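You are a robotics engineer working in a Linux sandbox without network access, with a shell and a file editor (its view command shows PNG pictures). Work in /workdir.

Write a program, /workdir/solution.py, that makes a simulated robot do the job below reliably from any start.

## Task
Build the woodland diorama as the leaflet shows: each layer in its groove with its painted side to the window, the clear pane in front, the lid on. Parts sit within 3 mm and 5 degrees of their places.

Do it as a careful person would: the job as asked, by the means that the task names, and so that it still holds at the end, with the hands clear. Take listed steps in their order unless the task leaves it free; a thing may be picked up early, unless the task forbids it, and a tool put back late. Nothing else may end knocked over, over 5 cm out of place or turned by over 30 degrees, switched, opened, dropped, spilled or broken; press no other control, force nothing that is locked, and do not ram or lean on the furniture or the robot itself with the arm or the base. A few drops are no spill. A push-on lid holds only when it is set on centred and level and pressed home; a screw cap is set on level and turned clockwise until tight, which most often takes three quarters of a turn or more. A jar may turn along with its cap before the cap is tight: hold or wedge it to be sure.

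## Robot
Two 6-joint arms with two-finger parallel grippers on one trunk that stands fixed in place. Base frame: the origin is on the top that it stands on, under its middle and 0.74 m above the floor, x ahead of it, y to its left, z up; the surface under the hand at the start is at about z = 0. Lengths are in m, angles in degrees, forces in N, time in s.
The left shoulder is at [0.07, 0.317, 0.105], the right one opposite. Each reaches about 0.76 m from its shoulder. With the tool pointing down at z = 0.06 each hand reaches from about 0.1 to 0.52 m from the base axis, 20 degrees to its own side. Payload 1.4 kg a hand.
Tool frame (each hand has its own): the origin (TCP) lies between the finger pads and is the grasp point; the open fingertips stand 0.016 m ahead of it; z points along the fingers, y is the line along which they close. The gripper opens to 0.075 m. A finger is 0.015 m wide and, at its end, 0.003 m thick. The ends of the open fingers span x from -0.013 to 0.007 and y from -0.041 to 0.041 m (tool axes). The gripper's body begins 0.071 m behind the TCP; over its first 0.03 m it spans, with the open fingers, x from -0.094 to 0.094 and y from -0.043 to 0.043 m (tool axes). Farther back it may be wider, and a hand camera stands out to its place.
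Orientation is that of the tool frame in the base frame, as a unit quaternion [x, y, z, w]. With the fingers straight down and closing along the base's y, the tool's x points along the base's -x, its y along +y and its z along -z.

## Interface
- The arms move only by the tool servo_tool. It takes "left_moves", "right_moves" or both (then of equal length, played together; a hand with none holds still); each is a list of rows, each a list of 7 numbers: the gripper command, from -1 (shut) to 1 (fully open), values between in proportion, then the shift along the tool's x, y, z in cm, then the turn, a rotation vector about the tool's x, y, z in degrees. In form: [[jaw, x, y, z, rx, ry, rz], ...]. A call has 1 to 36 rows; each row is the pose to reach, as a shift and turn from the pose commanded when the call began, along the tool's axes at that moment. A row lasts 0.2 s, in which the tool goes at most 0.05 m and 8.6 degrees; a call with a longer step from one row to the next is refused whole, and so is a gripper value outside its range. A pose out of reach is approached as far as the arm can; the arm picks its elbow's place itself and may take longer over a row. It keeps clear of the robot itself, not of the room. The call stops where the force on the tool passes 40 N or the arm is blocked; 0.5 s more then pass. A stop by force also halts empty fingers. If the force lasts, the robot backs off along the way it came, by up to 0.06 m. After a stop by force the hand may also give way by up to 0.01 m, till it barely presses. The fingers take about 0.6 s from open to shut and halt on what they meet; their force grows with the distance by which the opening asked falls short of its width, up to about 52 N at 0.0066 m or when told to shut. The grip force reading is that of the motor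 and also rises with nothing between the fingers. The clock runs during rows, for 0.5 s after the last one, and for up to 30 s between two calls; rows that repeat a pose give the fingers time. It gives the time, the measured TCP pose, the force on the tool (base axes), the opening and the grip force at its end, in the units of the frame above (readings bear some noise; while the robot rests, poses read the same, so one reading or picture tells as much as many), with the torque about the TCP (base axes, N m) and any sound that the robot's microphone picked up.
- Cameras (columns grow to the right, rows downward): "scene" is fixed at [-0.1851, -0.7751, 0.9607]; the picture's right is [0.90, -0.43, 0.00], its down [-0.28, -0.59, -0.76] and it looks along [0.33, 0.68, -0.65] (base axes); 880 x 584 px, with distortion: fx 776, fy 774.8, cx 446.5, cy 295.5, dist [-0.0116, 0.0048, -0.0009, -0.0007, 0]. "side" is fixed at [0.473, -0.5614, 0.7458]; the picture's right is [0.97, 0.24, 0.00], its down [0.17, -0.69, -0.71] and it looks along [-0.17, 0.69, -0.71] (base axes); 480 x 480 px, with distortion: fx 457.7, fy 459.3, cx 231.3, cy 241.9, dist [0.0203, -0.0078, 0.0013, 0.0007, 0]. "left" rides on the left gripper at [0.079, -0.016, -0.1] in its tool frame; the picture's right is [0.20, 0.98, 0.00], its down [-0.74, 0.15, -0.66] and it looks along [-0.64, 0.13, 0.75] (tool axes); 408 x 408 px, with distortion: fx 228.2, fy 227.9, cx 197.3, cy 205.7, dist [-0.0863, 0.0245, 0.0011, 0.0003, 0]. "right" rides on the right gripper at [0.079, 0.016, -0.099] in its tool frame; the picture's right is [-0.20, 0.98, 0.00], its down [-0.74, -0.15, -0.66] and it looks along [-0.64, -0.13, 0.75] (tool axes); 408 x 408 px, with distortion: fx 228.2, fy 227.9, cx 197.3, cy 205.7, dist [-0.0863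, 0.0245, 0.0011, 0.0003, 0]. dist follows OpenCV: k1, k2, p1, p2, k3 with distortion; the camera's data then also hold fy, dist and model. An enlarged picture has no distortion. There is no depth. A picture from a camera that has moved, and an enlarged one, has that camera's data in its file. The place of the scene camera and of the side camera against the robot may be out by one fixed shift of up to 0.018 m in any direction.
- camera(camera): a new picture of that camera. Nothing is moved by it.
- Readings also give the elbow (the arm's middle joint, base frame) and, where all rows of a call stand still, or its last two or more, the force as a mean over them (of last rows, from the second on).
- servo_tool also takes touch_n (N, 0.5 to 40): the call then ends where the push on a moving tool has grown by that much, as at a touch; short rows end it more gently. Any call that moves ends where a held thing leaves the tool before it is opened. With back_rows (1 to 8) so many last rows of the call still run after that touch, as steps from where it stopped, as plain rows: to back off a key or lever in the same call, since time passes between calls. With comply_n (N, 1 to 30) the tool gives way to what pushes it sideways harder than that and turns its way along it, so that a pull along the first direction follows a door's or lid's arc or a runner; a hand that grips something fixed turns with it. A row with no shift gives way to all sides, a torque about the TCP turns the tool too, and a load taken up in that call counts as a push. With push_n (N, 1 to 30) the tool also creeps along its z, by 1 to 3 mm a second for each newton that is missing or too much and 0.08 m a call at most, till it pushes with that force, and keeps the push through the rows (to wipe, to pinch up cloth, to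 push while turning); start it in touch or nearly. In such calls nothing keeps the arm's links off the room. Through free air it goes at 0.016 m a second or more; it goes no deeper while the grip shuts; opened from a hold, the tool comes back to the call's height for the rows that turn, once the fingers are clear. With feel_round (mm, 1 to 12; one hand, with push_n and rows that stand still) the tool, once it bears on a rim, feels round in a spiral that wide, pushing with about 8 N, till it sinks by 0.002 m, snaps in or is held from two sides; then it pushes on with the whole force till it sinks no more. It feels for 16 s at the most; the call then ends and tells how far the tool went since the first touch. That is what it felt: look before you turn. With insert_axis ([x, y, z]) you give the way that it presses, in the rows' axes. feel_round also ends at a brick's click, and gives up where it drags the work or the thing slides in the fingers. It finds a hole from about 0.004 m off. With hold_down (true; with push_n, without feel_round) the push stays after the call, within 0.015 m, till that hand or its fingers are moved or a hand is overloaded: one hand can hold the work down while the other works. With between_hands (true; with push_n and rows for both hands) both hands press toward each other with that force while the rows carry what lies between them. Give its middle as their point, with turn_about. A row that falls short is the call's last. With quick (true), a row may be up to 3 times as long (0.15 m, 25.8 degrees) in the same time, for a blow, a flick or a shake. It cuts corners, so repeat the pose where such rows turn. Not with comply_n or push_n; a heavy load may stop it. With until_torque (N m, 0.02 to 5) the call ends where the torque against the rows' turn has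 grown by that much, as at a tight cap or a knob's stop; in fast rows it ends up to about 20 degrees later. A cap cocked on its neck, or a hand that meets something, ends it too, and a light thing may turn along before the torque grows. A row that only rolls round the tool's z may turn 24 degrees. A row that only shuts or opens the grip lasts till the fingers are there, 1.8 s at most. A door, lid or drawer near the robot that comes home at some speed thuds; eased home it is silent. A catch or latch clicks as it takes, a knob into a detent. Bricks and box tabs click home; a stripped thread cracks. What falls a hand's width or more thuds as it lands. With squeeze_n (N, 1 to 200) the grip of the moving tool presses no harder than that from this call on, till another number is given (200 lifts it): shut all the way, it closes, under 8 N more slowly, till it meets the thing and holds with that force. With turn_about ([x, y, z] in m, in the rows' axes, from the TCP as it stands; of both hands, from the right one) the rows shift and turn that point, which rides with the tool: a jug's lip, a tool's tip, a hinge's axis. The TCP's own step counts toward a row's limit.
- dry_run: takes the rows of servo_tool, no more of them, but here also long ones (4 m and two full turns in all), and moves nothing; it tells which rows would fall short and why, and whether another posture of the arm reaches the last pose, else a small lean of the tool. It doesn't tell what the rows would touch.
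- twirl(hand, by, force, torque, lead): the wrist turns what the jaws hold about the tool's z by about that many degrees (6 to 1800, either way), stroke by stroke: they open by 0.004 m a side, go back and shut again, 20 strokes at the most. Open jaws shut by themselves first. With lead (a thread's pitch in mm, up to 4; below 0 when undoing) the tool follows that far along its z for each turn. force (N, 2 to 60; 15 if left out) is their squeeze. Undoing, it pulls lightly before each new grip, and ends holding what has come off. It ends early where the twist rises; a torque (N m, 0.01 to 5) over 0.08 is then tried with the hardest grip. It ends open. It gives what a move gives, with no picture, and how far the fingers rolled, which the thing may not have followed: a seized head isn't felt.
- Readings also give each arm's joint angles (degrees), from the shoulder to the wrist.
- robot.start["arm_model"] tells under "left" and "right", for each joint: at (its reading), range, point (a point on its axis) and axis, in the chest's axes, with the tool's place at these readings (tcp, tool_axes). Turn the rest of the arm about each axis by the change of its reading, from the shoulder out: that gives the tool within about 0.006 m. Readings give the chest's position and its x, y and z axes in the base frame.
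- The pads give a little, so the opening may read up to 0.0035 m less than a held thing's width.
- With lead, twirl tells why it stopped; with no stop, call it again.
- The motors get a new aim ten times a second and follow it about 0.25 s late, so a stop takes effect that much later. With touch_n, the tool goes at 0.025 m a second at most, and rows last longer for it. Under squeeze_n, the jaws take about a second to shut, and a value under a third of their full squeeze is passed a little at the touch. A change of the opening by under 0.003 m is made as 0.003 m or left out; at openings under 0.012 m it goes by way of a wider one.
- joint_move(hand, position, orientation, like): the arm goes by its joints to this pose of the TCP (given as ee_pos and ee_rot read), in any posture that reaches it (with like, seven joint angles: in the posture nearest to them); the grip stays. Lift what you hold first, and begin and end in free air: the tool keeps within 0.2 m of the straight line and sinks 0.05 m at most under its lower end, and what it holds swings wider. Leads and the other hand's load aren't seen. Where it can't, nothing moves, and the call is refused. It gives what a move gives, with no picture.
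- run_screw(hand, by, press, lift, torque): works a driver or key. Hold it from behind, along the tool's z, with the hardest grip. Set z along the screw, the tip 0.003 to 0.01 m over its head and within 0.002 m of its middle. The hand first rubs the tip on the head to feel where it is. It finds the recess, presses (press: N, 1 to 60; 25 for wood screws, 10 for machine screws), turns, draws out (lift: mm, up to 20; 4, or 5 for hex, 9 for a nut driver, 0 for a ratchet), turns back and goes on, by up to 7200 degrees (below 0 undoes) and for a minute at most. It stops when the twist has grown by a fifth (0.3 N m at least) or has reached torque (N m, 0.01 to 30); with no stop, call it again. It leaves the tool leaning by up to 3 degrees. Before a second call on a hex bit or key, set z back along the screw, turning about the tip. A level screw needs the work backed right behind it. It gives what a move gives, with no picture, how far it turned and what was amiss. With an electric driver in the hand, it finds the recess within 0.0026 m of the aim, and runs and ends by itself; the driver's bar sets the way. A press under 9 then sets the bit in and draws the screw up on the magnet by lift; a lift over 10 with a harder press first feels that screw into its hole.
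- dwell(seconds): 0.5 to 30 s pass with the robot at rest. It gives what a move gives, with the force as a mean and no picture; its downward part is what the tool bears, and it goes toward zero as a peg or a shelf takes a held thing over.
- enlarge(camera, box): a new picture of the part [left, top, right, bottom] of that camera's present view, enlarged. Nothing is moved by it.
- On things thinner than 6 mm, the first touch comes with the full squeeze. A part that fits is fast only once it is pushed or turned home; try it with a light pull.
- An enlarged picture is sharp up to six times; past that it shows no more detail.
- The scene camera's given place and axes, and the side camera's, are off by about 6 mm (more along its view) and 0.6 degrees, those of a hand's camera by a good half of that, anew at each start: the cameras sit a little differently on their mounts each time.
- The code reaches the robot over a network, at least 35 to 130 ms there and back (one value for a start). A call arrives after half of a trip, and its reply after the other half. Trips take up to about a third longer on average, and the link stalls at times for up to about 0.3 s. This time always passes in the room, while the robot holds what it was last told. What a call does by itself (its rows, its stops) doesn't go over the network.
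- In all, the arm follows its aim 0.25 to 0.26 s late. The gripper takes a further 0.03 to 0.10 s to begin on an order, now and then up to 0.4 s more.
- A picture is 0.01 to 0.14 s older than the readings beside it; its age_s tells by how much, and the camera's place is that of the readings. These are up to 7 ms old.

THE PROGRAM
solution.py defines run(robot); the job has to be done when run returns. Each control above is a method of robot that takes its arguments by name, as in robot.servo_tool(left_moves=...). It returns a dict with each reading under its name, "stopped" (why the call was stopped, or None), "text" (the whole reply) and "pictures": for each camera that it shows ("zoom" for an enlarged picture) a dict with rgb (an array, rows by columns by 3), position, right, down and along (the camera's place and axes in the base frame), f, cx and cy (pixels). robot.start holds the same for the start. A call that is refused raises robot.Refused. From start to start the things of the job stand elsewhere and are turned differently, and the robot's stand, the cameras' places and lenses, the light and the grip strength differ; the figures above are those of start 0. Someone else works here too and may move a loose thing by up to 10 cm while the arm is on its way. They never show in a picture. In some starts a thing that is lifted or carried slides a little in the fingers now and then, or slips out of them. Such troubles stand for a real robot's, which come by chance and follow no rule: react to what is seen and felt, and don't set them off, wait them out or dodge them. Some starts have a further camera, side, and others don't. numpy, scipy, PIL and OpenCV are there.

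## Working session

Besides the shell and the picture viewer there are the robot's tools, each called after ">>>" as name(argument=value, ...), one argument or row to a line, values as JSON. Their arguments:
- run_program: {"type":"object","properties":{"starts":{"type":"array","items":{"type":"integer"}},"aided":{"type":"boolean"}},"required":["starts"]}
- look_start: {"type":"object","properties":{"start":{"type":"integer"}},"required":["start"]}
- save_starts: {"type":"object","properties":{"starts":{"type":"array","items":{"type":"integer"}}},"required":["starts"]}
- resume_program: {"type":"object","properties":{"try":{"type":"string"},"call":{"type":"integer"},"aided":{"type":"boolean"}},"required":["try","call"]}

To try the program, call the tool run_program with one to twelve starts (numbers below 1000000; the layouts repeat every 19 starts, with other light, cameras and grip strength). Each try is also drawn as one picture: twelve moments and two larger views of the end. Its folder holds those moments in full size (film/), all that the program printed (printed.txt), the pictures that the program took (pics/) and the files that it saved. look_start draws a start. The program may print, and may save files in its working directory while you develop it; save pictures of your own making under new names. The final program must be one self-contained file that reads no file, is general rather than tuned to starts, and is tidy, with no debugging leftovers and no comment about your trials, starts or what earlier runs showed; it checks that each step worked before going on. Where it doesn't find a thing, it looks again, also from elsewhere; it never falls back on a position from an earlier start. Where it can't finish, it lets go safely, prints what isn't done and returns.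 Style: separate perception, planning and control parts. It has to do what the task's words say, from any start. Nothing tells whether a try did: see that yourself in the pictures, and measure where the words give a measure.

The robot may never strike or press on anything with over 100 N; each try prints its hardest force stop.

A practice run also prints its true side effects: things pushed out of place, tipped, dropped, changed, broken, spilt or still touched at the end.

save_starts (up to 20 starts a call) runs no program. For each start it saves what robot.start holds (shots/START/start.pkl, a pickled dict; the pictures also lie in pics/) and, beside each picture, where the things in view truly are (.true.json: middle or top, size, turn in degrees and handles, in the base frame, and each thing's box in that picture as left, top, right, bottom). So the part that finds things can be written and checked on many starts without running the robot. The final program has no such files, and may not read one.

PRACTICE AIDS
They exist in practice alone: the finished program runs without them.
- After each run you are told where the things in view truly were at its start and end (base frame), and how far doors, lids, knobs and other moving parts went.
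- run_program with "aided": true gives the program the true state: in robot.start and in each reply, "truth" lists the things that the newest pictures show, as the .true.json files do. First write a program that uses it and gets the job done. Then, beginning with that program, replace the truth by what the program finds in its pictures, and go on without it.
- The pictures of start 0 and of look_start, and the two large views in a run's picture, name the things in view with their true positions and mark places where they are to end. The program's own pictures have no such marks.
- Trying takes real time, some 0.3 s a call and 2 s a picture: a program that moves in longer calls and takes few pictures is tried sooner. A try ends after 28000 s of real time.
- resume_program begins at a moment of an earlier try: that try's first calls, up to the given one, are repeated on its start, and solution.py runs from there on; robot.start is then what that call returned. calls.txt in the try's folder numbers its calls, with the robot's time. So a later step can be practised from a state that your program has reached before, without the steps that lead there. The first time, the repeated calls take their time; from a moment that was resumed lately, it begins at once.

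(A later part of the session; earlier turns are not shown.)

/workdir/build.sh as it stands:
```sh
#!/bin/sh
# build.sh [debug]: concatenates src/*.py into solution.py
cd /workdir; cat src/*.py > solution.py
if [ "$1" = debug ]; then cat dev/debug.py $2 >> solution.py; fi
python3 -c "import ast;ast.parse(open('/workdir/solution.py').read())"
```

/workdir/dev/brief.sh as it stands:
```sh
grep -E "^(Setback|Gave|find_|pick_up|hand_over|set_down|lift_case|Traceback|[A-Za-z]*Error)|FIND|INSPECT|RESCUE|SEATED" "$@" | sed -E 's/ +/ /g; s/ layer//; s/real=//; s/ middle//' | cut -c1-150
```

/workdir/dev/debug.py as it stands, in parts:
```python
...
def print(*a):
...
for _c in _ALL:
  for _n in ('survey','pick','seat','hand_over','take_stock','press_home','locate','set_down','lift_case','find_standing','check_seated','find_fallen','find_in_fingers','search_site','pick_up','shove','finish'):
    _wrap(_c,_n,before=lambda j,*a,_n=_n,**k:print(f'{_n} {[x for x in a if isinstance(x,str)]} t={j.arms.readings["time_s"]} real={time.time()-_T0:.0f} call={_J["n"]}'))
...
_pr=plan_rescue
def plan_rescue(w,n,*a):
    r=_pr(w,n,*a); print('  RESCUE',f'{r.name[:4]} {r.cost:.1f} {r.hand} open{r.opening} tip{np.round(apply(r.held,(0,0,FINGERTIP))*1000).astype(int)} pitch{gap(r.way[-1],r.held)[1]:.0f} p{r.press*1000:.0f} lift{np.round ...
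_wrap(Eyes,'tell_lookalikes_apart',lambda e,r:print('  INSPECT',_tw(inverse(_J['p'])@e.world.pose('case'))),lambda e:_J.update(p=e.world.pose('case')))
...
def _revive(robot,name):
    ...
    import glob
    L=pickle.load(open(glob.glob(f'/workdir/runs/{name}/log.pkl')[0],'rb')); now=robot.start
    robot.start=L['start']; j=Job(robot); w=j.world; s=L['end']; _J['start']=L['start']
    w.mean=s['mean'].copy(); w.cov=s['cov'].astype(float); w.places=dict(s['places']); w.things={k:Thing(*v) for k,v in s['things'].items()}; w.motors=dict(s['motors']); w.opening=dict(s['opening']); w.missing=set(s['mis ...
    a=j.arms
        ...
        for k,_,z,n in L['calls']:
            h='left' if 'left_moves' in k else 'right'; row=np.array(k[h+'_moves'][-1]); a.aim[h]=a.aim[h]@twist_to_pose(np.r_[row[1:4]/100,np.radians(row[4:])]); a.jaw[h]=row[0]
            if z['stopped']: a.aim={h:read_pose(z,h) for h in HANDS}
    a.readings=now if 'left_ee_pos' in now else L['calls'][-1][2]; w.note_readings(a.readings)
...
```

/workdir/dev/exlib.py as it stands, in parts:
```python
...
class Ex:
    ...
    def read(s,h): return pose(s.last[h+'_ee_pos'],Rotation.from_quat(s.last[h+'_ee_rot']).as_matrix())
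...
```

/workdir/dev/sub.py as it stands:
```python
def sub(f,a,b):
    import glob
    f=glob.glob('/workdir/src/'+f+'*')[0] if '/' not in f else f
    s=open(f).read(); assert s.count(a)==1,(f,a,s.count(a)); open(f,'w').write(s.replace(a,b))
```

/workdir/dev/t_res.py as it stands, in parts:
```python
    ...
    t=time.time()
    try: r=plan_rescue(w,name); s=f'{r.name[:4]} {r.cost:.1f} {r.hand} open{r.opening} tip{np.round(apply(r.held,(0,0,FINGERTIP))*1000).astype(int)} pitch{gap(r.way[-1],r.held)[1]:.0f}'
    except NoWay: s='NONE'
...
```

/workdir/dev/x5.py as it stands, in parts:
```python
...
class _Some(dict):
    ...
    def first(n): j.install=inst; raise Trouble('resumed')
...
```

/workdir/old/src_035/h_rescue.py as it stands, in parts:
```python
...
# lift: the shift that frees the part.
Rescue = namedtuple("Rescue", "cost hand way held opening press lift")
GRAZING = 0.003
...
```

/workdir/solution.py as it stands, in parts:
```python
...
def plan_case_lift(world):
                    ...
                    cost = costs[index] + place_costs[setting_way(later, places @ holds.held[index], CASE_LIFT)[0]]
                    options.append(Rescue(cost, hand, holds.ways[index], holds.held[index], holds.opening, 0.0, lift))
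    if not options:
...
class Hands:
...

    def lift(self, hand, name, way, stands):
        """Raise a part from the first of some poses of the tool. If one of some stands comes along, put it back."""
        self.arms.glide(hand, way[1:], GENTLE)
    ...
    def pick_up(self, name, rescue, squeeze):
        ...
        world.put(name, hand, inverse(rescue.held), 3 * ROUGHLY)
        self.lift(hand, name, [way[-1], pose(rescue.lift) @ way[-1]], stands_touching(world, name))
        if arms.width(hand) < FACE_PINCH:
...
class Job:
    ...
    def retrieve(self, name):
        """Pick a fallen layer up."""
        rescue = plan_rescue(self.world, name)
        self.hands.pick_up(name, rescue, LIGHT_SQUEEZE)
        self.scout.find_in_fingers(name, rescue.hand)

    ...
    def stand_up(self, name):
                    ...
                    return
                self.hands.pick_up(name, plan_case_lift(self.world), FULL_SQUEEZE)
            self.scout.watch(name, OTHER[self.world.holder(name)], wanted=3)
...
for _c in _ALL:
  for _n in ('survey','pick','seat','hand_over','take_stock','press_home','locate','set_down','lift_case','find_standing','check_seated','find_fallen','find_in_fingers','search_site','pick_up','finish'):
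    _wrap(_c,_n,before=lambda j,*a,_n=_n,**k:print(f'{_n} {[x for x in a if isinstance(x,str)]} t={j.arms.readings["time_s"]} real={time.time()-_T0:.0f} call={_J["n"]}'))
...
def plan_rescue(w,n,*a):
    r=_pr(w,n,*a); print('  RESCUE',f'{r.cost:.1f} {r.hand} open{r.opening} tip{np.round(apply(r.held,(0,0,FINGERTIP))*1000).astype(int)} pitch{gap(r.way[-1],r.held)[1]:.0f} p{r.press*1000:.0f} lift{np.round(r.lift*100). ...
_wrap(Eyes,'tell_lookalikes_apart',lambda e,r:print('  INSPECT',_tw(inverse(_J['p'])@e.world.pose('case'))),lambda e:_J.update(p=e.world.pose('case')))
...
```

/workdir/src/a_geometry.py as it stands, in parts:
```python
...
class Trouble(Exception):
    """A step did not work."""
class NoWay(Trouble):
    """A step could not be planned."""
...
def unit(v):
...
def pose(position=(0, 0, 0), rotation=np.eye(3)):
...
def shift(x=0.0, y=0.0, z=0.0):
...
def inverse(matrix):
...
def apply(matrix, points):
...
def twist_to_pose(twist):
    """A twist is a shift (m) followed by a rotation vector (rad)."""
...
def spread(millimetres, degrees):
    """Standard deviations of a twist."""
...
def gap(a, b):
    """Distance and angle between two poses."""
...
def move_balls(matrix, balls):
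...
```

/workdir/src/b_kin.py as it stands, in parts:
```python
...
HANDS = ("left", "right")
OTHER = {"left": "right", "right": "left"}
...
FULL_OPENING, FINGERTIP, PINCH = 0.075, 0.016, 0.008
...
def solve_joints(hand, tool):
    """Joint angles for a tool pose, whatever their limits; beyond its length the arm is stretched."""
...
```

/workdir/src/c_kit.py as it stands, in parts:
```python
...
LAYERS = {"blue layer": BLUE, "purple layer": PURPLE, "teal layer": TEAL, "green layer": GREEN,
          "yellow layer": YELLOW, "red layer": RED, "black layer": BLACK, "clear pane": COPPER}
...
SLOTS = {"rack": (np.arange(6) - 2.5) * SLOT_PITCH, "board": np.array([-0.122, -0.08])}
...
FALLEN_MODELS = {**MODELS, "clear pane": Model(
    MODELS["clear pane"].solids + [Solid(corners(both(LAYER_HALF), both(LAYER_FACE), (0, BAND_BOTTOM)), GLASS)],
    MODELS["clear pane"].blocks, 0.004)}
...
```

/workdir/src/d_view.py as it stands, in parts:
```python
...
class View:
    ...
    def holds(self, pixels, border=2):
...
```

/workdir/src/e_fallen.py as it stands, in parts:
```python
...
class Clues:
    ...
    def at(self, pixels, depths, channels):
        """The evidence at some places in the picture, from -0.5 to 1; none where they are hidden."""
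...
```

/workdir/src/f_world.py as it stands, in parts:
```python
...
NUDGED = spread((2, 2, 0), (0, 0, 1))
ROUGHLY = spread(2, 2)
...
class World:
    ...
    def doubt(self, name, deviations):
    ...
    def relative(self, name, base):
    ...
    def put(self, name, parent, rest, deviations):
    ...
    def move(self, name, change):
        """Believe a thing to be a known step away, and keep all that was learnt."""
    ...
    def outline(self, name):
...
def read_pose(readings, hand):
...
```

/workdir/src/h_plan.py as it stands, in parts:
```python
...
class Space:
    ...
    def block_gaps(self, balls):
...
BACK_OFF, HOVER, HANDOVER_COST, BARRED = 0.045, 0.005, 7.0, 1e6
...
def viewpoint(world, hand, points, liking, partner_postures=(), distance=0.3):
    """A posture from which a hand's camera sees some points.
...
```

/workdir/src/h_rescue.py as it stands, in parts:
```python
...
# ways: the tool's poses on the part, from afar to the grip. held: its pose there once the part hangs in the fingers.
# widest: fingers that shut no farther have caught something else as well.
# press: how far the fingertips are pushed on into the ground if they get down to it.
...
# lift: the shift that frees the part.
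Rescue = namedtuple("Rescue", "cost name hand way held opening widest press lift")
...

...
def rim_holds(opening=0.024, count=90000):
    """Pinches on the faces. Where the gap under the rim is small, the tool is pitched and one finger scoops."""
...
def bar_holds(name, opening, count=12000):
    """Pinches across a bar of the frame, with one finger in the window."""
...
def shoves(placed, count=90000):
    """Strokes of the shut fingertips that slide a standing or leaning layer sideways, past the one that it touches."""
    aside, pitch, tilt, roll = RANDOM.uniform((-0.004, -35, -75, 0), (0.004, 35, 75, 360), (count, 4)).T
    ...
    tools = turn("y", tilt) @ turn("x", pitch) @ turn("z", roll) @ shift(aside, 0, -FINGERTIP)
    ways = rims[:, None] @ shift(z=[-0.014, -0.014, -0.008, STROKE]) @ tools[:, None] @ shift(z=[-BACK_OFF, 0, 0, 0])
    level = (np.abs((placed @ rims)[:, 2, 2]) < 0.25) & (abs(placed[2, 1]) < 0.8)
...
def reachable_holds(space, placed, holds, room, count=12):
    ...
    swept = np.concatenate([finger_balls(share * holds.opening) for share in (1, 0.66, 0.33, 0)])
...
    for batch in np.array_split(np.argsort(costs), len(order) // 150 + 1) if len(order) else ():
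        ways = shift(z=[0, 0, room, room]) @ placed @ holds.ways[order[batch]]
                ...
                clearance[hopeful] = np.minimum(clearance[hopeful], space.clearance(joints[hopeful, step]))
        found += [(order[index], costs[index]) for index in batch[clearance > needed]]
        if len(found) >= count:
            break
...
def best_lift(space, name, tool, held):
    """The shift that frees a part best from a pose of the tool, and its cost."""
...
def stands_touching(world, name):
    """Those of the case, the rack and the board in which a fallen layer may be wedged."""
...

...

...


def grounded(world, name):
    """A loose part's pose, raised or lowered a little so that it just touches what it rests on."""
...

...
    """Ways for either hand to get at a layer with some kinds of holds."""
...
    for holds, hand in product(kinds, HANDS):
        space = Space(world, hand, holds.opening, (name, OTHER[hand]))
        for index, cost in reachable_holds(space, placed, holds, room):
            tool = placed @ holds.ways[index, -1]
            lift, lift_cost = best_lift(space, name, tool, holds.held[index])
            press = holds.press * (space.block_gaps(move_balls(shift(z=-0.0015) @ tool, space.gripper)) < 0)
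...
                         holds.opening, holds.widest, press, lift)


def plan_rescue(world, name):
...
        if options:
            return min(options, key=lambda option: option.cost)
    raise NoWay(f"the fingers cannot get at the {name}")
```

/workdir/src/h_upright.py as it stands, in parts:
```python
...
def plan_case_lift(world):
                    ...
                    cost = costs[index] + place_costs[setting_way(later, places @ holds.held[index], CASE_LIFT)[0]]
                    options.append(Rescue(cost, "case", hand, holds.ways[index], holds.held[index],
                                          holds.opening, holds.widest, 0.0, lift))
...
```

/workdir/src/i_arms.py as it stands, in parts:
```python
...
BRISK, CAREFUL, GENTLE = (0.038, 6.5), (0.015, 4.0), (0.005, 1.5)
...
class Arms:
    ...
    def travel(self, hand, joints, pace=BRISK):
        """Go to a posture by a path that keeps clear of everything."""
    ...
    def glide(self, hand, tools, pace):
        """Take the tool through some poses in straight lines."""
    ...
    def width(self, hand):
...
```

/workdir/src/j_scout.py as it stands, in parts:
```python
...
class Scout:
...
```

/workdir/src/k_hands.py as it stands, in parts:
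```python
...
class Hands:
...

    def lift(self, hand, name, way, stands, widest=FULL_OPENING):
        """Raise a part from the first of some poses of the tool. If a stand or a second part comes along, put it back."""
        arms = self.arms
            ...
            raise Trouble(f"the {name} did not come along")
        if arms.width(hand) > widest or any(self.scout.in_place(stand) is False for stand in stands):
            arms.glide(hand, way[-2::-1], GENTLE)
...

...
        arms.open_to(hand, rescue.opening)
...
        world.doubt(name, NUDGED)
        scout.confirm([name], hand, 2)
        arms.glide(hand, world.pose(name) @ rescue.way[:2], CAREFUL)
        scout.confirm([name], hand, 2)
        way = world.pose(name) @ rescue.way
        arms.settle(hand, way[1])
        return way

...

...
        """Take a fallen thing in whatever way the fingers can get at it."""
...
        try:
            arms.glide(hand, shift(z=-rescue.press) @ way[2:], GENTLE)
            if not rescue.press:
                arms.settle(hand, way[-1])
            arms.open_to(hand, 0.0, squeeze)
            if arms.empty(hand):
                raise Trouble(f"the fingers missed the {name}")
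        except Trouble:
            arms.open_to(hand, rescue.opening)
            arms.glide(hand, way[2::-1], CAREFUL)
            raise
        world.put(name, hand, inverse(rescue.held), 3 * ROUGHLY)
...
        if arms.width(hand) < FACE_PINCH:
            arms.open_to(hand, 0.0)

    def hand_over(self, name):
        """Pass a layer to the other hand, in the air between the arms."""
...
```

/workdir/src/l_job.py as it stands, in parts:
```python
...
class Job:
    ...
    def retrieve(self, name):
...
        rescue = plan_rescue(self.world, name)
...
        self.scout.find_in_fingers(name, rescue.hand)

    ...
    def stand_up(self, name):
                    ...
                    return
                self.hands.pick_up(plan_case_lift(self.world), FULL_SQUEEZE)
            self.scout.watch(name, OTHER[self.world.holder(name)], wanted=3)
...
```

```bash
cd /workdir && python - <<'EOF'
exec(open('/workdir/dev/sub.py').read())
s=open('/workdir/src/h_rescue.py').read()
i=s.index('def plan_rescue(')
s=s[:i]+'''def plan_rescue(world, name):
    """The best way to pick up a layer, wherever it lies or leans; or else to shove it, or the layer that it leans on."""
    pinches = [(name, [rim_holds(), bar_holds(name, 0.028), bar_holds(name, 0.042)])]
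    strokes = [(layer, [shoves(world.pose(layer))]) for layer in [name, *layers_touching(world, name)]]
    for room, choices in product((0.003, 0.001), (pinches, strokes)):
        options = [option for choice in choices for option in rescues(world, *choice, room) if option.cost < BARRED]
        if options:
            return min(options, key=lambda option: option.cost)
    raise NoWay(f"the fingers cannot get at the {name}")
'''
open('/workdir/src/h_rescue.py','w').write(s)
sub('h_r','''def rescues(world, name, placed, kinds, room):
    """Ways for either hand to get at a layer with some kinds of holds."""
''','''def rescues(world, name, kinds, room):
    """Ways for either hand to get at a layer with some kinds of holds."""
    placed = world.pose(name) if world.things[name].parent else grounded(world, name)
''')
sub('h_r','''            yield Rescue(cost + lift_cost, hand, holds.ways[index], holds.held[index], holds.opening, holds.widest, press, lift)''',
'''            yield Rescue(cost + lift_cost, name, hand, holds.ways[index], holds.held[index],
                         holds.opening, holds.widest, press, lift)''')
sub('h_r','"cost hand way held','"cost name hand way held')
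sub('h_u','Rescue(cost, hand,','Rescue(cost, "case", hand,')
sub('h_r','GRAZING, FACE_PINCH = 0.003, 0.0055','GRAZING, FACE_PINCH, STROKE = 0.003, 0.0055, 0.021')
sub('h_r','-0.008, 0.021])','-0.008, STROKE])')
sub('h_r','slide a leaning layer sideways, so that it juts out beside what it leans on.','slide a standing or leaning layer sideways, past the one that it touches.')
sub('h_r','''def grounded(''','''def layers_touching(world, name):
    """The layers in the slots on which a fallen layer may be leaning."""
    def touches(layer):
        x, y, _ = np.abs(apply(world.relative(name, layer), FALLEN_MODELS[name].bounds)).T
        return ((x < 0.1) & (y < 0.006)).any()

    return [layer for layer in LAYERS if world.things[layer].parent in SLOTS and touches(layer)]


def grounded(''')
s=open('/workdir/src/k_hands.py').read()
i=s.index('    def pick_up('); j=s.index('    def hand_over(')
s=s[:i]+'''    def reach_for(self, rescue):
        """Take the fingers to just before a fallen thing, under the cameras. Gives the tool's way."""
        world, scout, arms, name, hand = self.world, self.scout, self.arms, rescue.name, rescue.hand
        postures = solve_joints(hand, world.pose(name) @ rescue.way[[0, -1]])
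        arms.travel(OTHER[hand], viewpoint(world, OTHER[hand], world.outline(name), lambda ways: ways[:, 2], postures))
        arms.open_to(hand, rescue.opening)
        arms.travel(hand, postures[0])
        world.doubt(name, NUDGED)
        scout.confirm([name], hand, 2)
        arms.glide(hand, world.pose(name) @ rescue.way[:2], CAREFUL)
        scout.confirm([name], hand, 2)
        way = world.pose(name) @ rescue.way
        arms.settle(hand, way[1])
        return way

    def shove(self, rescue):
        """Slide a layer sideways with the shut fingertips."""
        self.arms.glide(rescue.hand, self.reach_for(rescue)[[2, 3, 1, 0]], GENTLE)
        along = unit(rescue.way[3, :3, 3] - rescue.way[2, :3, 3])
        self.world.move(rescue.name, pose(STROKE * along)).doubt(rescue.name, spread(8 * np.abs(along), 1))
        self.scout.confirm([rescue.name], rescue.hand, 3)

    def pick_up(self, rescue, squeeze):
        """Take a fallen thing in whatever way the fingers can get at it."""
        world, arms, name, hand, way = self.world, self.arms, rescue.name, rescue.hand, self.reach_for(rescue)
        try:
            arms.glide(hand, shift(z=-rescue.press) @ way[2:], GENTLE)
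            if not rescue.press:
                arms.settle(hand, way[-1])
            arms.open_to(hand, 0.0, squeeze)
            if arms.empty(hand):
                raise Trouble(f"the fingers missed the {name}")
        except Trouble:
            arms.open_to(hand, rescue.opening)
            arms.glide(hand, way[2::-1], CAREFUL)
            raise
        world.put(name, hand, inverse(rescue.held), 3 * ROUGHLY)
        self.lift(hand, name, [way[-1], pose(rescue.lift) @ way[-1]], stands_touching(world, name), rescue.widest)
        if arms.width(hand) < FACE_PINCH:
            arms.open_to(hand, 0.0)

'''+s[j:]
open('/workdir/src/k_hands.py','w').write(s)
sub('l_','''        """Pick a fallen layer up."""
        rescue = plan_rescue(self.world, name)
        self.hands.pick_up(name, rescue, LIGHT_SQUEEZE)
''','''        """Pick a fallen layer up, or make room for that."""
        rescue = plan_rescue(self.world, name)
        if not rescue.opening:
            return self.hands.shove(rescue)
        self.hands.pick_up(rescue, LIGHT_SQUEEZE)
''')
sub('l_','pick_up(name, plan_case_lift','pick_up(plan_case_lift')
s=open('/workdir/dev/debug.py').read()
s=s.replace("'pick_up','finish'","'pick_up','shove','finish'").replace("print('  RESCUE',f'{r.cost:.1f}","print('  RESCUE',f'{r.name[:4]} {r.cost:.1f}")
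open('/workdir/dev/debug.py','w').write(s)
s=open('/workdir/dev/t_res.py').read().replace("s=f'{r.cost:.1f}","s=f'{r.name[:4]} {r.cost:.1f}"); open('/workdir/dev/t_res.py','w').write(s)
EOF
export OMP_NUM_THREADS=1 OPENBLAS_NUM_THREADS=1; timeout 560 python dev/t_res.py '035_start13' all; cat dev/x5.py dev/resume.txt; grep -n "def spread" -A4 src/a_geometry.py
```

```text
035_start13 130 blue l rack [-40  -1  71] n [-0.01  0.88  0.47] blue 0.9 left open0.024 tip[-39   0  77] pitch0 1s
035_start13 200 green  rack [ 3 77 57] n [0.   0.99 0.15] red  4.7 left open0.0 tip[-74   1  11] pitch0 2s
035_start13 242 green  rack [ 4 73 59] n [0.01 1.   0.09] red  6.1 left open0.0 tip[-75   0  43] pitch0 4s
035_start13 284 green  rack [ 4 76 57] n [-0.    0.99  0.11] red  6.1 left open0.0 tip[72  0 47] pitch0 2s
035_start13 326 green  rack [ 3 75 57] n [0.01 0.99 0.11] red  5.6 left open0.0 tip[-71  -1  16] pitch0 2s
# goes on from the end of an earlier try (name in /workdir/dev/resume.txt)
class _Some(dict):
    def __iter__(s):
        import sys
        return iter(s.some) if sys._getframe(1).f_code.co_name=='build' else dict.__iter__(s)
SEATS=_Some(SEATS); ATTEMPTS=4
def _run(robot):
    r,*names=open('/workdir/dev/resume.txt').read().strip().split(',')
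    j=_revive(robot,r); SEATS.some=names; j.scout.survey=lambda:None; inst=j.install
    def first(n): j.install=inst; raise Trouble('resumed')
    j.install=first
    try: j.build()
    except Hopeless as h: print('Gave up',h)
    j.finish()
022_start5,blue layer
91:def spread(millimetres, degrees):
92-    """Standard deviations of a twist."""
93-    return np.r_[np.ones(3) * millimetres / 1000, np.radians(np.ones(3) * degrees)]
94-
95-
```

```bash
cd /workdir && python - <<'EOF'
s=open('/workdir/dev/debug.py').read()
s=s.replace('''    L=pickle.load(open(glob.glob(f'/workdir/runs/{name}/log.pkl')[0],'rb')); now=robot.start
''','''    name,*at=name.split('@')
    L=pickle.load(open(glob.glob(f'/workdir/runs/{name}/log.pkl')[0],'rb')); now=robot.start
    if at: L['end']=[e for e in L['log'] if e['call']<=int(at[0])][-1]['world']; L['calls']=[c for c in L['calls'] if c[3]<=int(at[0])]; del L['arms']
''')
s=s.replace('''            h='left' if 'left_moves' in k else 'right'; row=np.array(k[h+'_moves'][-1]); a.aim[h]=a.aim[h]@twist_to_pose(np.r_[row[1:4]/100,np.radians(row[4:])]); a.jaw[h]=row[0]
''','''            h=min((h for h in HANDS if h+'_moves' in k),key=lambda h:gap(_,read_pose(z,h))[0]); a.aim[h]=_; a.jaw[h]=k[h+'_moves'][-1][0]
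''')
open('/workdir/dev/debug.py','w').write(s)
EOF
echo "035_start13@149,green layer,red layer" > dev/resume.txt; ./build.sh debug dev/x5.py; sed -n 147,152p runs/035_start13/calls.txt | cut -c1-100
```

```text
147 305.6 s enlarge
148 316.4 s enlarge
149 316.5 s enlarge
150 322.2 s servo_tool
151 323.4 s servo_tool
152 325.8 s servo_tool
```

>>> resume_program(
  try="035_start13",
  call=149,
)

```text
start 13: the program ran to its end; ended at 472 s after 62 calls; force stops 0; side effects: none; picture: runs/036_start13/film.png
truly, at the start (base frame, m): diorama case middle [0.389, 0.129, 0.062], turned -115.0 degrees; blue sky layer middle [0.338, 0.425, 0.058], turned -69.0 degrees; purple mountain layer middle [0.212, 0.376, 0.058], turned -69.0 degrees; teal hill layer middle [0.279, -0.213, 0.058], turned -91.0 degrees; green fir layer middle [0.422, 0.458, 0.058], turned -69.0 degrees; yellow fence layer middle [0.296, 0.409, 0.058], turned -69.0 degrees; red toadstool layer middle [0.38, 0.442, 0.058], turned -69.0 degrees; black bough layer middle [0.254, 0.393, 0.058], turned -69.0 degrees; clear pane middle [0.237, -0.212, 0.058], turned -91.0 degrees; skylight lid middle [0.401, -0.215, 0.036], turned -91.0 degrees; lid board middle [0.359, -0.214, 0.014], turned -91.0 degrees; layer rack middle [0.318, 0.417, 0.014], turned -69.0 degrees; floral paper pad middle [0.63, -0.325, 0.006], turned -88.0 degrees; door lever middle [-0.111, 0.772, 0.281], turned to -0.0 degrees (shut 0.0, open 40.0); diorama leaflet middle [0.625, 0.06, 0.133], turned -90.0 degrees
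truly, at the end (base frame, m): diorama case middle [0.389, 0.129, 0.062], turned -115.0 degrees; blue sky layer middle [0.452, 0.099, 0.072], turned -115.0 degrees; purple mountain layer middle [0.212, 0.376, 0.058], turned -69.0 degrees; teal hill layer middle [0.279, -0.213, 0.058], turned -91.0 degrees; green fir layer middle [0.389, 0.442, 0.058], turned -69.0 degrees; yellow fence layer middle [0.296, 0.409, 0.058], turned -69.0 degrees; red toadstool layer middle [0.379, 0.441, 0.058], turned -69.0 degrees; black bough layer middle [0.254, 0.393, 0.058], turned -69.0 degrees; clear pane middle [0.237, -0.212, 0.058], turned -91.0 degrees; skylight lid middle [0.401, -0.215, 0.036], turned -91.0 degrees; layer rack middle [0.317, 0.417, 0.014], turned -69.0 degrees; lid board middle [0.359, -0.214, 0.014], turned -91.0 degrees; floral paper pad middle [0.63, -0.325, 0.006], turned -88.0 degrees; ledger paper pad middle [0.63, 0.56, 0.006], turned -93.0 degrees
truly, parts that move: door lever turns from 0 (shut) to 40 (open) degrees: -0 at the start, -0 to -0 on the way, -0 at the end
done=1 real=459 cpu=68 calls=62 resumed. | resumed. | resumed. | resumed. | Gave up
```

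```bash
cd /workdir && python - <<'EOF'
s=open('/workdir/dev/x5.py').read()
s=s.replace("    def first(n): j.install=inst; raise Trouble('resumed')\n","""    def first(n,once=[1]):
        if once: once.pop(); raise Trouble('resumed')
        return inst(n)
""")
open('/workdir/dev/x5.py','w').write(s)
EOF
./build.sh debug dev/x5.py
```

```text
(no output)
```

>>> resume_program(
  try="035_start13",
  call=149,
)

```text
start 13: the program ran to its end; ended at 518 s after 84 calls; force stops 0; side effects: none; picture: runs/037_start13/film.png
truly, at the start (base frame, m): diorama case middle [0.389, 0.129, 0.062], turned -115.0 degrees; blue sky layer middle [0.338, 0.425, 0.058], turned -69.0 degrees; purple mountain layer middle [0.212, 0.376, 0.058], turned -69.0 degrees; teal hill layer middle [0.279, -0.213, 0.058], turned -91.0 degrees; green fir layer middle [0.422, 0.458, 0.058], turned -69.0 degrees; yellow fence layer middle [0.296, 0.409, 0.058], turned -69.0 degrees; red toadstool layer middle [0.38, 0.442, 0.058], turned -69.0 degrees; black bough layer middle [0.254, 0.393, 0.058], turned -69.0 degrees; clear pane middle [0.237, -0.212, 0.058], turned -91.0 degrees; skylight lid middle [0.401, -0.215, 0.036], turned -91.0 degrees; lid board middle [0.359, -0.214, 0.014], turned -91.0 degrees; layer rack middle [0.318, 0.417, 0.014], turned -69.0 degrees; floral paper pad middle [0.63, -0.325, 0.006], turned -88.0 degrees; door lever middle [-0.111, 0.772, 0.281], turned to -0.0 degrees (shut 0.0, open 40.0); diorama leaflet middle [0.625, 0.06, 0.133], turned -90.0 degrees
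truly, at the end (base frame, m): diorama case middle [0.389, 0.129, 0.062], turned -115.0 degrees; blue sky layer middle [0.452, 0.099, 0.072], turned -115.0 degrees; purple mountain layer middle [0.223, 0.396, 0.058], turned -72.0 degrees; teal hill layer middle [0.279, -0.213, 0.058], turned -91.0 degrees; green fir layer middle [0.395, 0.449, 0.058], turned -72.0 degrees; yellow fence layer middle [0.308, 0.423, 0.058], turned -72.0 degrees; red toadstool layer middle [0.355, 0.424, 0.055], turned -72.0 degrees; black bough layer middle [0.266, 0.409, 0.058], turned -72.0 degrees; clear pane middle [0.237, -0.212, 0.058], turned -91.0 degrees; skylight lid middle [0.401, -0.215, 0.036], turned -91.0 degrees; layer rack middle [0.331, 0.43, 0.014], turned -72.0 degrees; lid board middle [0.359, -0.214, 0.014], turned -91.0 degrees; floral paper pad middle [0.63, -0.325, 0.006], turned -88.0 degrees; ledger paper pad middle [0.63, 0.56, 0.006], turned -93.0 degrees
truly, parts that move: door lever turns from 0 (shut) to 40 (open) degrees: -0 at the start, -0 to -0 on the way, -0 at the end
done=1 real=221 cpu=64 calls=84 resumed. | green layer does not come free. | no grip takes green layer to its place. | no grip takes green layer to its place. | Gave up
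```

```bash
cd /workdir; sh dev/brief.sh runs/037_start13/debug.txt | cut -c1-140; awk '/^shove|^pick_up/{on=1} /^Setback/{if(on)exit} on' runs/037_start13/debug.txt | sed -E 's/lag \[[^]]*\]//; s/ +/ /g' | cut -c1-120 | head -70
```

```text
 INSPECT [0.2 0.5 0. 0. 0. 0.1]
Setback: resumed.
find_fallen ['green'] t=325.4 13 call=6
 FIND#0 green OnGround 4 score 0.19 [407.3 433.6 57.8] y [0.93, 0.33, 0.15] z [-0.13, -0.06, 0.99]
 FIND#1 green OnGround 8 score 0.21 [407.6 433.4 56.6] y [0.93, 0.33, 0.14] z [-0.14, -0.04, 0.99]
 RESCUE red 7.0 left open0.0 tip[-76 -2 16] pitch0 p0 lift[-2 -1 13]
 RESCUE gree 2.0 left open0.024 tip[-59 0 78] pitch0 p0 lift[1 0 6]
pick_up [] t=402.6 97 call=41
Setback: the green does not come free.
find_fallen ['green'] t=439.0 134 call=58
 FIND#2 green OnGround 4 score 0.25 [409.1 436.5 58.7] y [0.95, 0.29, -0.07] z [-0.07, -0.01, -1.0]
 FIND#3 green OnGround 8 score 0.25 [409.7 434.9 59.3] y [0.96, 0.28, -0.07] z [0.07, 0.04, 1.0]
Setback: no grip takes the green to its place.
Setback: no grip takes the green to its place.
Gave up the green could not be put in place
shove [] t=365.5 real=75 call=25
 call26 right rows24 strain 3.5 F [-1.1, -1.9, -1.5] w 0.0 
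 call27 left rows2 strain 2.1 F [-0.7, 0.5, -1.1] w 0.0 
 call28 left rows12 strain 1.1 F [-0.9, -1.5, 1.0] w 0.0 
 fit#74 left red layer 0.75 n85 c0.46/38 [ 0. -1.3 -0.5 1.8 0.3 0.5]
 fit#75 right red layer 0.83 n43 c0.93/85 [-1.3 2.3 -0.6 -0.2 0.2 -0.4]
 call31 left rows8 strain 1.4 F [-0.4, 0.0, 0.6] w 0.0 
 fit#76 left red layer 0.81 n86 c0.59/49 [ 1.4 -1. -1.1 0.1 0.1 -0.1]
 fit#77 right red layer 0.84 n43 c0.93/103 [-0.2 0.7 0.3 -0.1 -0.1 -0.1]
 call34 left rows3 strain 1.1 F [-1.3, -1.1, -0.8] w 0.0 
 call35 left rows3 strain 2.2 F [1.3, 0.3, 0.1] w 0.0 
 call36 left rows3 strain 2.9 F [1.2, 1.6, -0.6] w 0.0 
 call37 left rows3 strain 3.6 F [0.0, 1.4, -0.3] w 0.0 
 settled 1.5 in 4
 call38 left rows27 strain 1.8 F [1.7, 1.8, 0.9] w 0.0 
 fit#78 left red layer 0.83 n35 c0.59/21 [-0.9 0.2 -0.2 -0.3 -0.3 0. ]
 fit#79 right red layer 0.83 n76 c0.94/110 [-1.1 0.4 0. 0.1 0.2 -0.1]
 fit#80 side red layer 0.84 n98 c0.86/155 [ 1. 0.8 -0.1 -0.5 0. -0.4]
 RESCUE gree 2.0 left open0.024 tip[-59 0 78] pitch0 p0 lift[1 0 6]
pick_up [] t=402.6 real=97 call=41
 call42 right rows17 strain 2.5 F [0.0, 1.7, 1.5] w 0.0 
 call43 left rows2 strain 1.3 F [0.2, -1.4, -0.5] w 0.0241 
 call44 left rows16 strain 2.0 F [0.6, 0.6, 0.9] w 0.0241 
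 fit#81 left green layer 0.70 n106 c0.83/167 [ 2.2 0.5 -0.9 -0.8 -0.5 0.5]
 fit#82 side green layer 0.80 n17 c0.49/37 [-0.1 -1.9 0.1 -0.2 -0.1 -0.2]
 call47 left rows7 strain 1.6 F [-0.1, -0.3, 1.1] w 0.0241 
 fit#83 left green layer 0.76 n161 c0.82/141 [ 0.5 -0.5 0.7 0. -0.1 0. ]
 fit#84 side green layer 0.80 n17 c0.51/23 [-0.2 -1.5 0. -0.1 -0.1 -0.1]
 settled 0.9 in 0
 call50 left rows12 strain 1.4 F [-1.3, -1.0, 0.2] w 0.0241 
 call51 left rows3 strain 1.7 F [-1.7, -1.6, 0.0] w 0.0241 
 call52 left rows3 strain 2.0 F [0.2, -0.7, 0.3] w 0.0241 
 call53 left rows3 strain 2.5 F [0.2, 0.7, 0.2] w 0.0241 
 settled 1.4 in 3
 call54 left rows2 strain 4.0 F [0.8, -0.9, -1.1] w 0.0084 
 call55 left rows17 strain 3.9 F [-3.4, -0.9, -7.6] w 0.0081 
 call56 left rows16 strain 12.8 F [-2.0, 2.1, 13.5] w 0.007 
 call57 left rows2 strain 2.2 F [0.7, -0.2, 0.9] w 0.0232 
 call58 left rows8 strain 3.0 F [0.3, -0.3, -1.5] w 0.0229 
```

View /workdir/runs/037_start13/film.png

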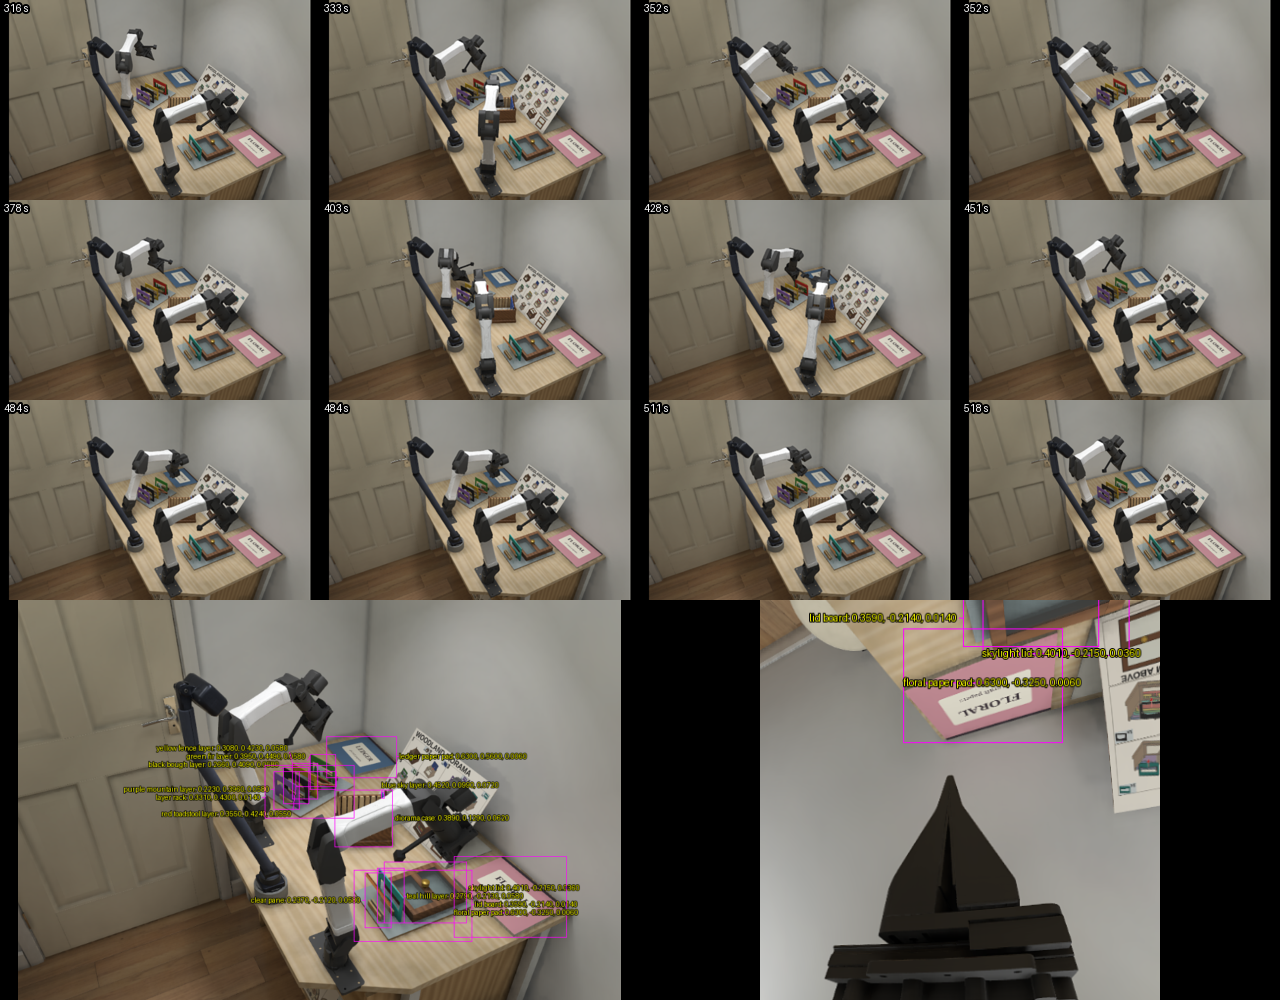

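```bash
cd /workdir && python - <<'EOF'
exec(open('/workdir/dev/sub.py').read())
sub('h_r','''    tips, needed, found = swept[swept[:, 2] > PINCH][::2], room + 0.0005 - holds.press / 2, []
''','''    tips, needed, found = space.gripper[space.gripper[:, 2] > PINCH][::2], room + 0.0005 - holds.press / 2, []
''')
sub('h_r','''        found += [(order[index], costs[index]) for index in batch[clearance > needed]]
''','''        found += [(order[index], costs[index]) for index, way in zip(batch[clearance > needed], ways[clearance > needed])
                  if space.block_gaps(move_balls(way[-1], swept)) > needed]
''')
sub('h_r','''            yield Rescue(cost + lift_cost, name, hand, holds.ways[index], holds.held[index],
                         holds.opening, holds.widest, press, lift)''','''            widest = holds.widest + gap(way[-1], held)[1] / 2500
            yield Rescue(cost + lift_cost, name, hand, way, held, holds.opening, widest, press, lift)''')
sub('h_r','''            tool = placed @ holds.ways[index, -1]
            lift, lift_cost = best_lift(space, name, tool, holds.held[index])
''','''            way, held, tool = holds.ways[index], holds.held[index], placed @ holds.ways[index, -1]
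            lift, lift_cost = best_lift(space, name, tool, held)
''')
sub('h_r','# widest: fingers that shut no farther have caught something else as well.','# widest: fingers that shut no farther have caught something else as well, unless they are pitched.')
sub('k_','''    def lift(self, hand, name, way, stands, widest=FULL_OPENING):
        """Raise a part from the first of some poses of the tool. If a stand or a second part comes along, put it back."""''','''    def lift(self, hand, name, way, stands):
        """Raise a part from the first of some poses of the tool. If one of some stands comes along, put it back."""''')
sub('k_','if arms.width(hand) > widest or any(','if any(')
sub('k_','stands_touching(world, name), rescue.widest)','stands_touching(world, name))')
sub('k_','''            if arms.empty(hand):
                raise Trouble(f"the fingers missed the {name}")
        except''','''            if arms.empty(hand) or arms.width(hand) > rescue.widest:
                raise Trouble(f"the fingers did not close on the {name} alone")
        except''')
EOF
export OMP_NUM_THREADS=1 OPENBLAS_NUM_THREADS=1; (timeout 560 python dev/t_res.py '035_start1*' > /tmp/a.txt 2>&1 &) ; timeout 560 python dev/t_res.py '035_start[789]'; sleep 25; cat /tmp/a.txt; ./build.sh debug dev/x5.py
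```

```text
035_start7 130 green  rack [173 -29   2] n [0.   0.01 1.  ] gree 3.7 left open0.042 tip[34 -2 87] pitch0 2s
035_start8 131 blue l rack [-159  255    7] n [ 0.11  0.04 -0.99] blue 9.7 left open0.024 tip[27  0 10] pitch42 1s
035_start8 305 green  rack [17 84 58] n [-0.    0.96  0.3 ] gree 2.7 right open0.024 tip[54  0 58] pitch0 3s
035_start9 148 blue l rack [ 6 54 57] n [-0.    0.96 -0.27] blue 5.5 right open0.024 tip[59  0 21] pitch0 3s
035_start10 133 blue l rack [57 22 46] n [0.18 0.61 0.77] blue 1.7 left open0.024 tip[41  0 78] pitch0 2s
035_start10 215 green  rack [ -1 123  16] n [0.   0.28 0.96] gree 7.0 left open0.028 tip[59 -2 65] pitch0 2s
035_start10 298 yellow case [-15 -23 127] n [0.01 1.   0.05] yell 0.7 right open0.024 tip[ 0  0 78] pitch0 2s
035_start11 132 blue l rack [34 55 56] n [-0.01  0.97 -0.25] blue 2.5 left open0.024 tip[56  0 84] pitch0 1s
035_start11 368 purple rack [-115 -246    6] n [0.01 0.   1.  ] purp 4.1 right open0.042 tip[17 -2 87] pitch0 1s
035_start11 446 green  rack [-3 92 65] n [-0.02  0.89  0.46] gree 4.2 right open0.0 tip[-73   0  64] pitch0 6s
035_start12 132 purple rack [-76 -12  58] n [-0.16  0.96  0.24] purp 0.7 left open0.024 tip[-8  0 77] pitch0 1s
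035_start12 205 green  rack [158  49   6] n [0.06 0.01 1.  ] gree 4.5 left open0.042 tip[16 -1 12] pitch0 1s
035_start12 274 red la rack [ 40 -18  72] n [0.05 0.99 0.12] red  2.2 left open0.024 tip[42  0 34] pitch0 2s
035_start13 130 blue l rack [-40  -1  71] n [-0.01  0.88  0.47] blue 0.8 left open0.024 tip[-42   0  76] pitch0 1s
035_start13 200 green  rack [ 3 77 57] n [0.   0.99 0.15] red  8.1 left open0.0 tip[-75  -1  53] pitch0 6s
035_start14 130 blue l case [  0 152   2] n [-0.01  0.   -1.  ] NONE 2s
035_start14 271 teal l board [-167  -29    7] n [-0.05 -0.    1.  ] teal 2.1 right open0.042 tip[11 -8 87] pitch0 2s
035_start14 348 red la rack [30 51 29] n [0.23 0.09 0.97] red  2.2 left open0.028 tip[-59  -8  59] pitch0 3s
```

>>> resume_program(
  try="035_start13",
  call=149,
)

```text
start 13: the program ran to its end; ended at 614 s after 127 calls; force stops 1, the hardest at 42 N; side effects: none; picture: runs/038_start13/film.png
truly, at the start (base frame, m): diorama case middle [0.389, 0.129, 0.062], turned -115.0 degrees; blue sky layer middle [0.338, 0.425, 0.058], turned -69.0 degrees; purple mountain layer middle [0.212, 0.376, 0.058], turned -69.0 degrees; teal hill layer middle [0.279, -0.213, 0.058], turned -91.0 degrees; green fir layer middle [0.422, 0.458, 0.058], turned -69.0 degrees; yellow fence layer middle [0.296, 0.409, 0.058], turned -69.0 degrees; red toadstool layer middle [0.38, 0.442, 0.058], turned -69.0 degrees; black bough layer middle [0.254, 0.393, 0.058], turned -69.0 degrees; clear pane middle [0.237, -0.212, 0.058], turned -91.0 degrees; skylight lid middle [0.401, -0.215, 0.036], turned -91.0 degrees; lid board middle [0.359, -0.214, 0.014], turned -91.0 degrees; layer rack middle [0.318, 0.417, 0.014], turned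 -69.0 degrees; floral paper pad middle [0.63, -0.325, 0.006], turned -88.0 degrees; door lever middle [-0.111, 0.772, 0.281], turned to -0.0 degrees (shut 0.0, open 40.0); diorama leaflet middle [0.625, 0.06, 0.133], turned -90.0 degrees
truly, at the end (base frame, m): diorama case middle [0.389, 0.129, 0.062], turned -115.0 degrees; blue sky layer middle [0.452, 0.099, 0.072], turned -115.0 degrees; purple mountain layer middle [0.216, 0.384, 0.058], turned -71.0 degrees; teal hill layer middle [0.279, -0.213, 0.058], turned -91.0 degrees; green fir layer middle [0.387, 0.46, 0.058], turned -71.0 degrees; yellow fence layer middle [0.3, 0.415, 0.058], turned -70.0 degrees; red toadstool layer middle [0.377, 0.464, 0.058], turned -71.0 degrees; black bough layer middle [0.258, 0.399, 0.058], turned -70.0 degrees; clear pane middle [0.237, -0.212, 0.058], turned -91.0 degrees; skylight lid middle [0.401, -0.215, 0.036], turned -91.0 degrees; layer rack middle [0.322, 0.422, 0.014], turned -71.0 degrees; lid board middle [0.359, -0.214, 0.014], turned -91.0 degrees; floral paper pad middle [0.63, -0.325, 0.006], turned -88.0 degrees; ledger paper pad middle [0.63, 0.56, 0.006], turned -93.0 degrees; diorama leaflet middle [0.625, 0.06, 0.133], turned -90.0 degrees
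truly, parts that move: door lever turns from 0 (shut) to 40 (open) degrees: -0 at the start, -0 to -0 on the way, -0 at the end
done=1 real=326 cpu=97 calls=127 resumed. | red layer is not where it was expected. | stopped in row 3 (left hand): force on tool passed its limit | fingers did not close on green layer alone. | Gave up
```

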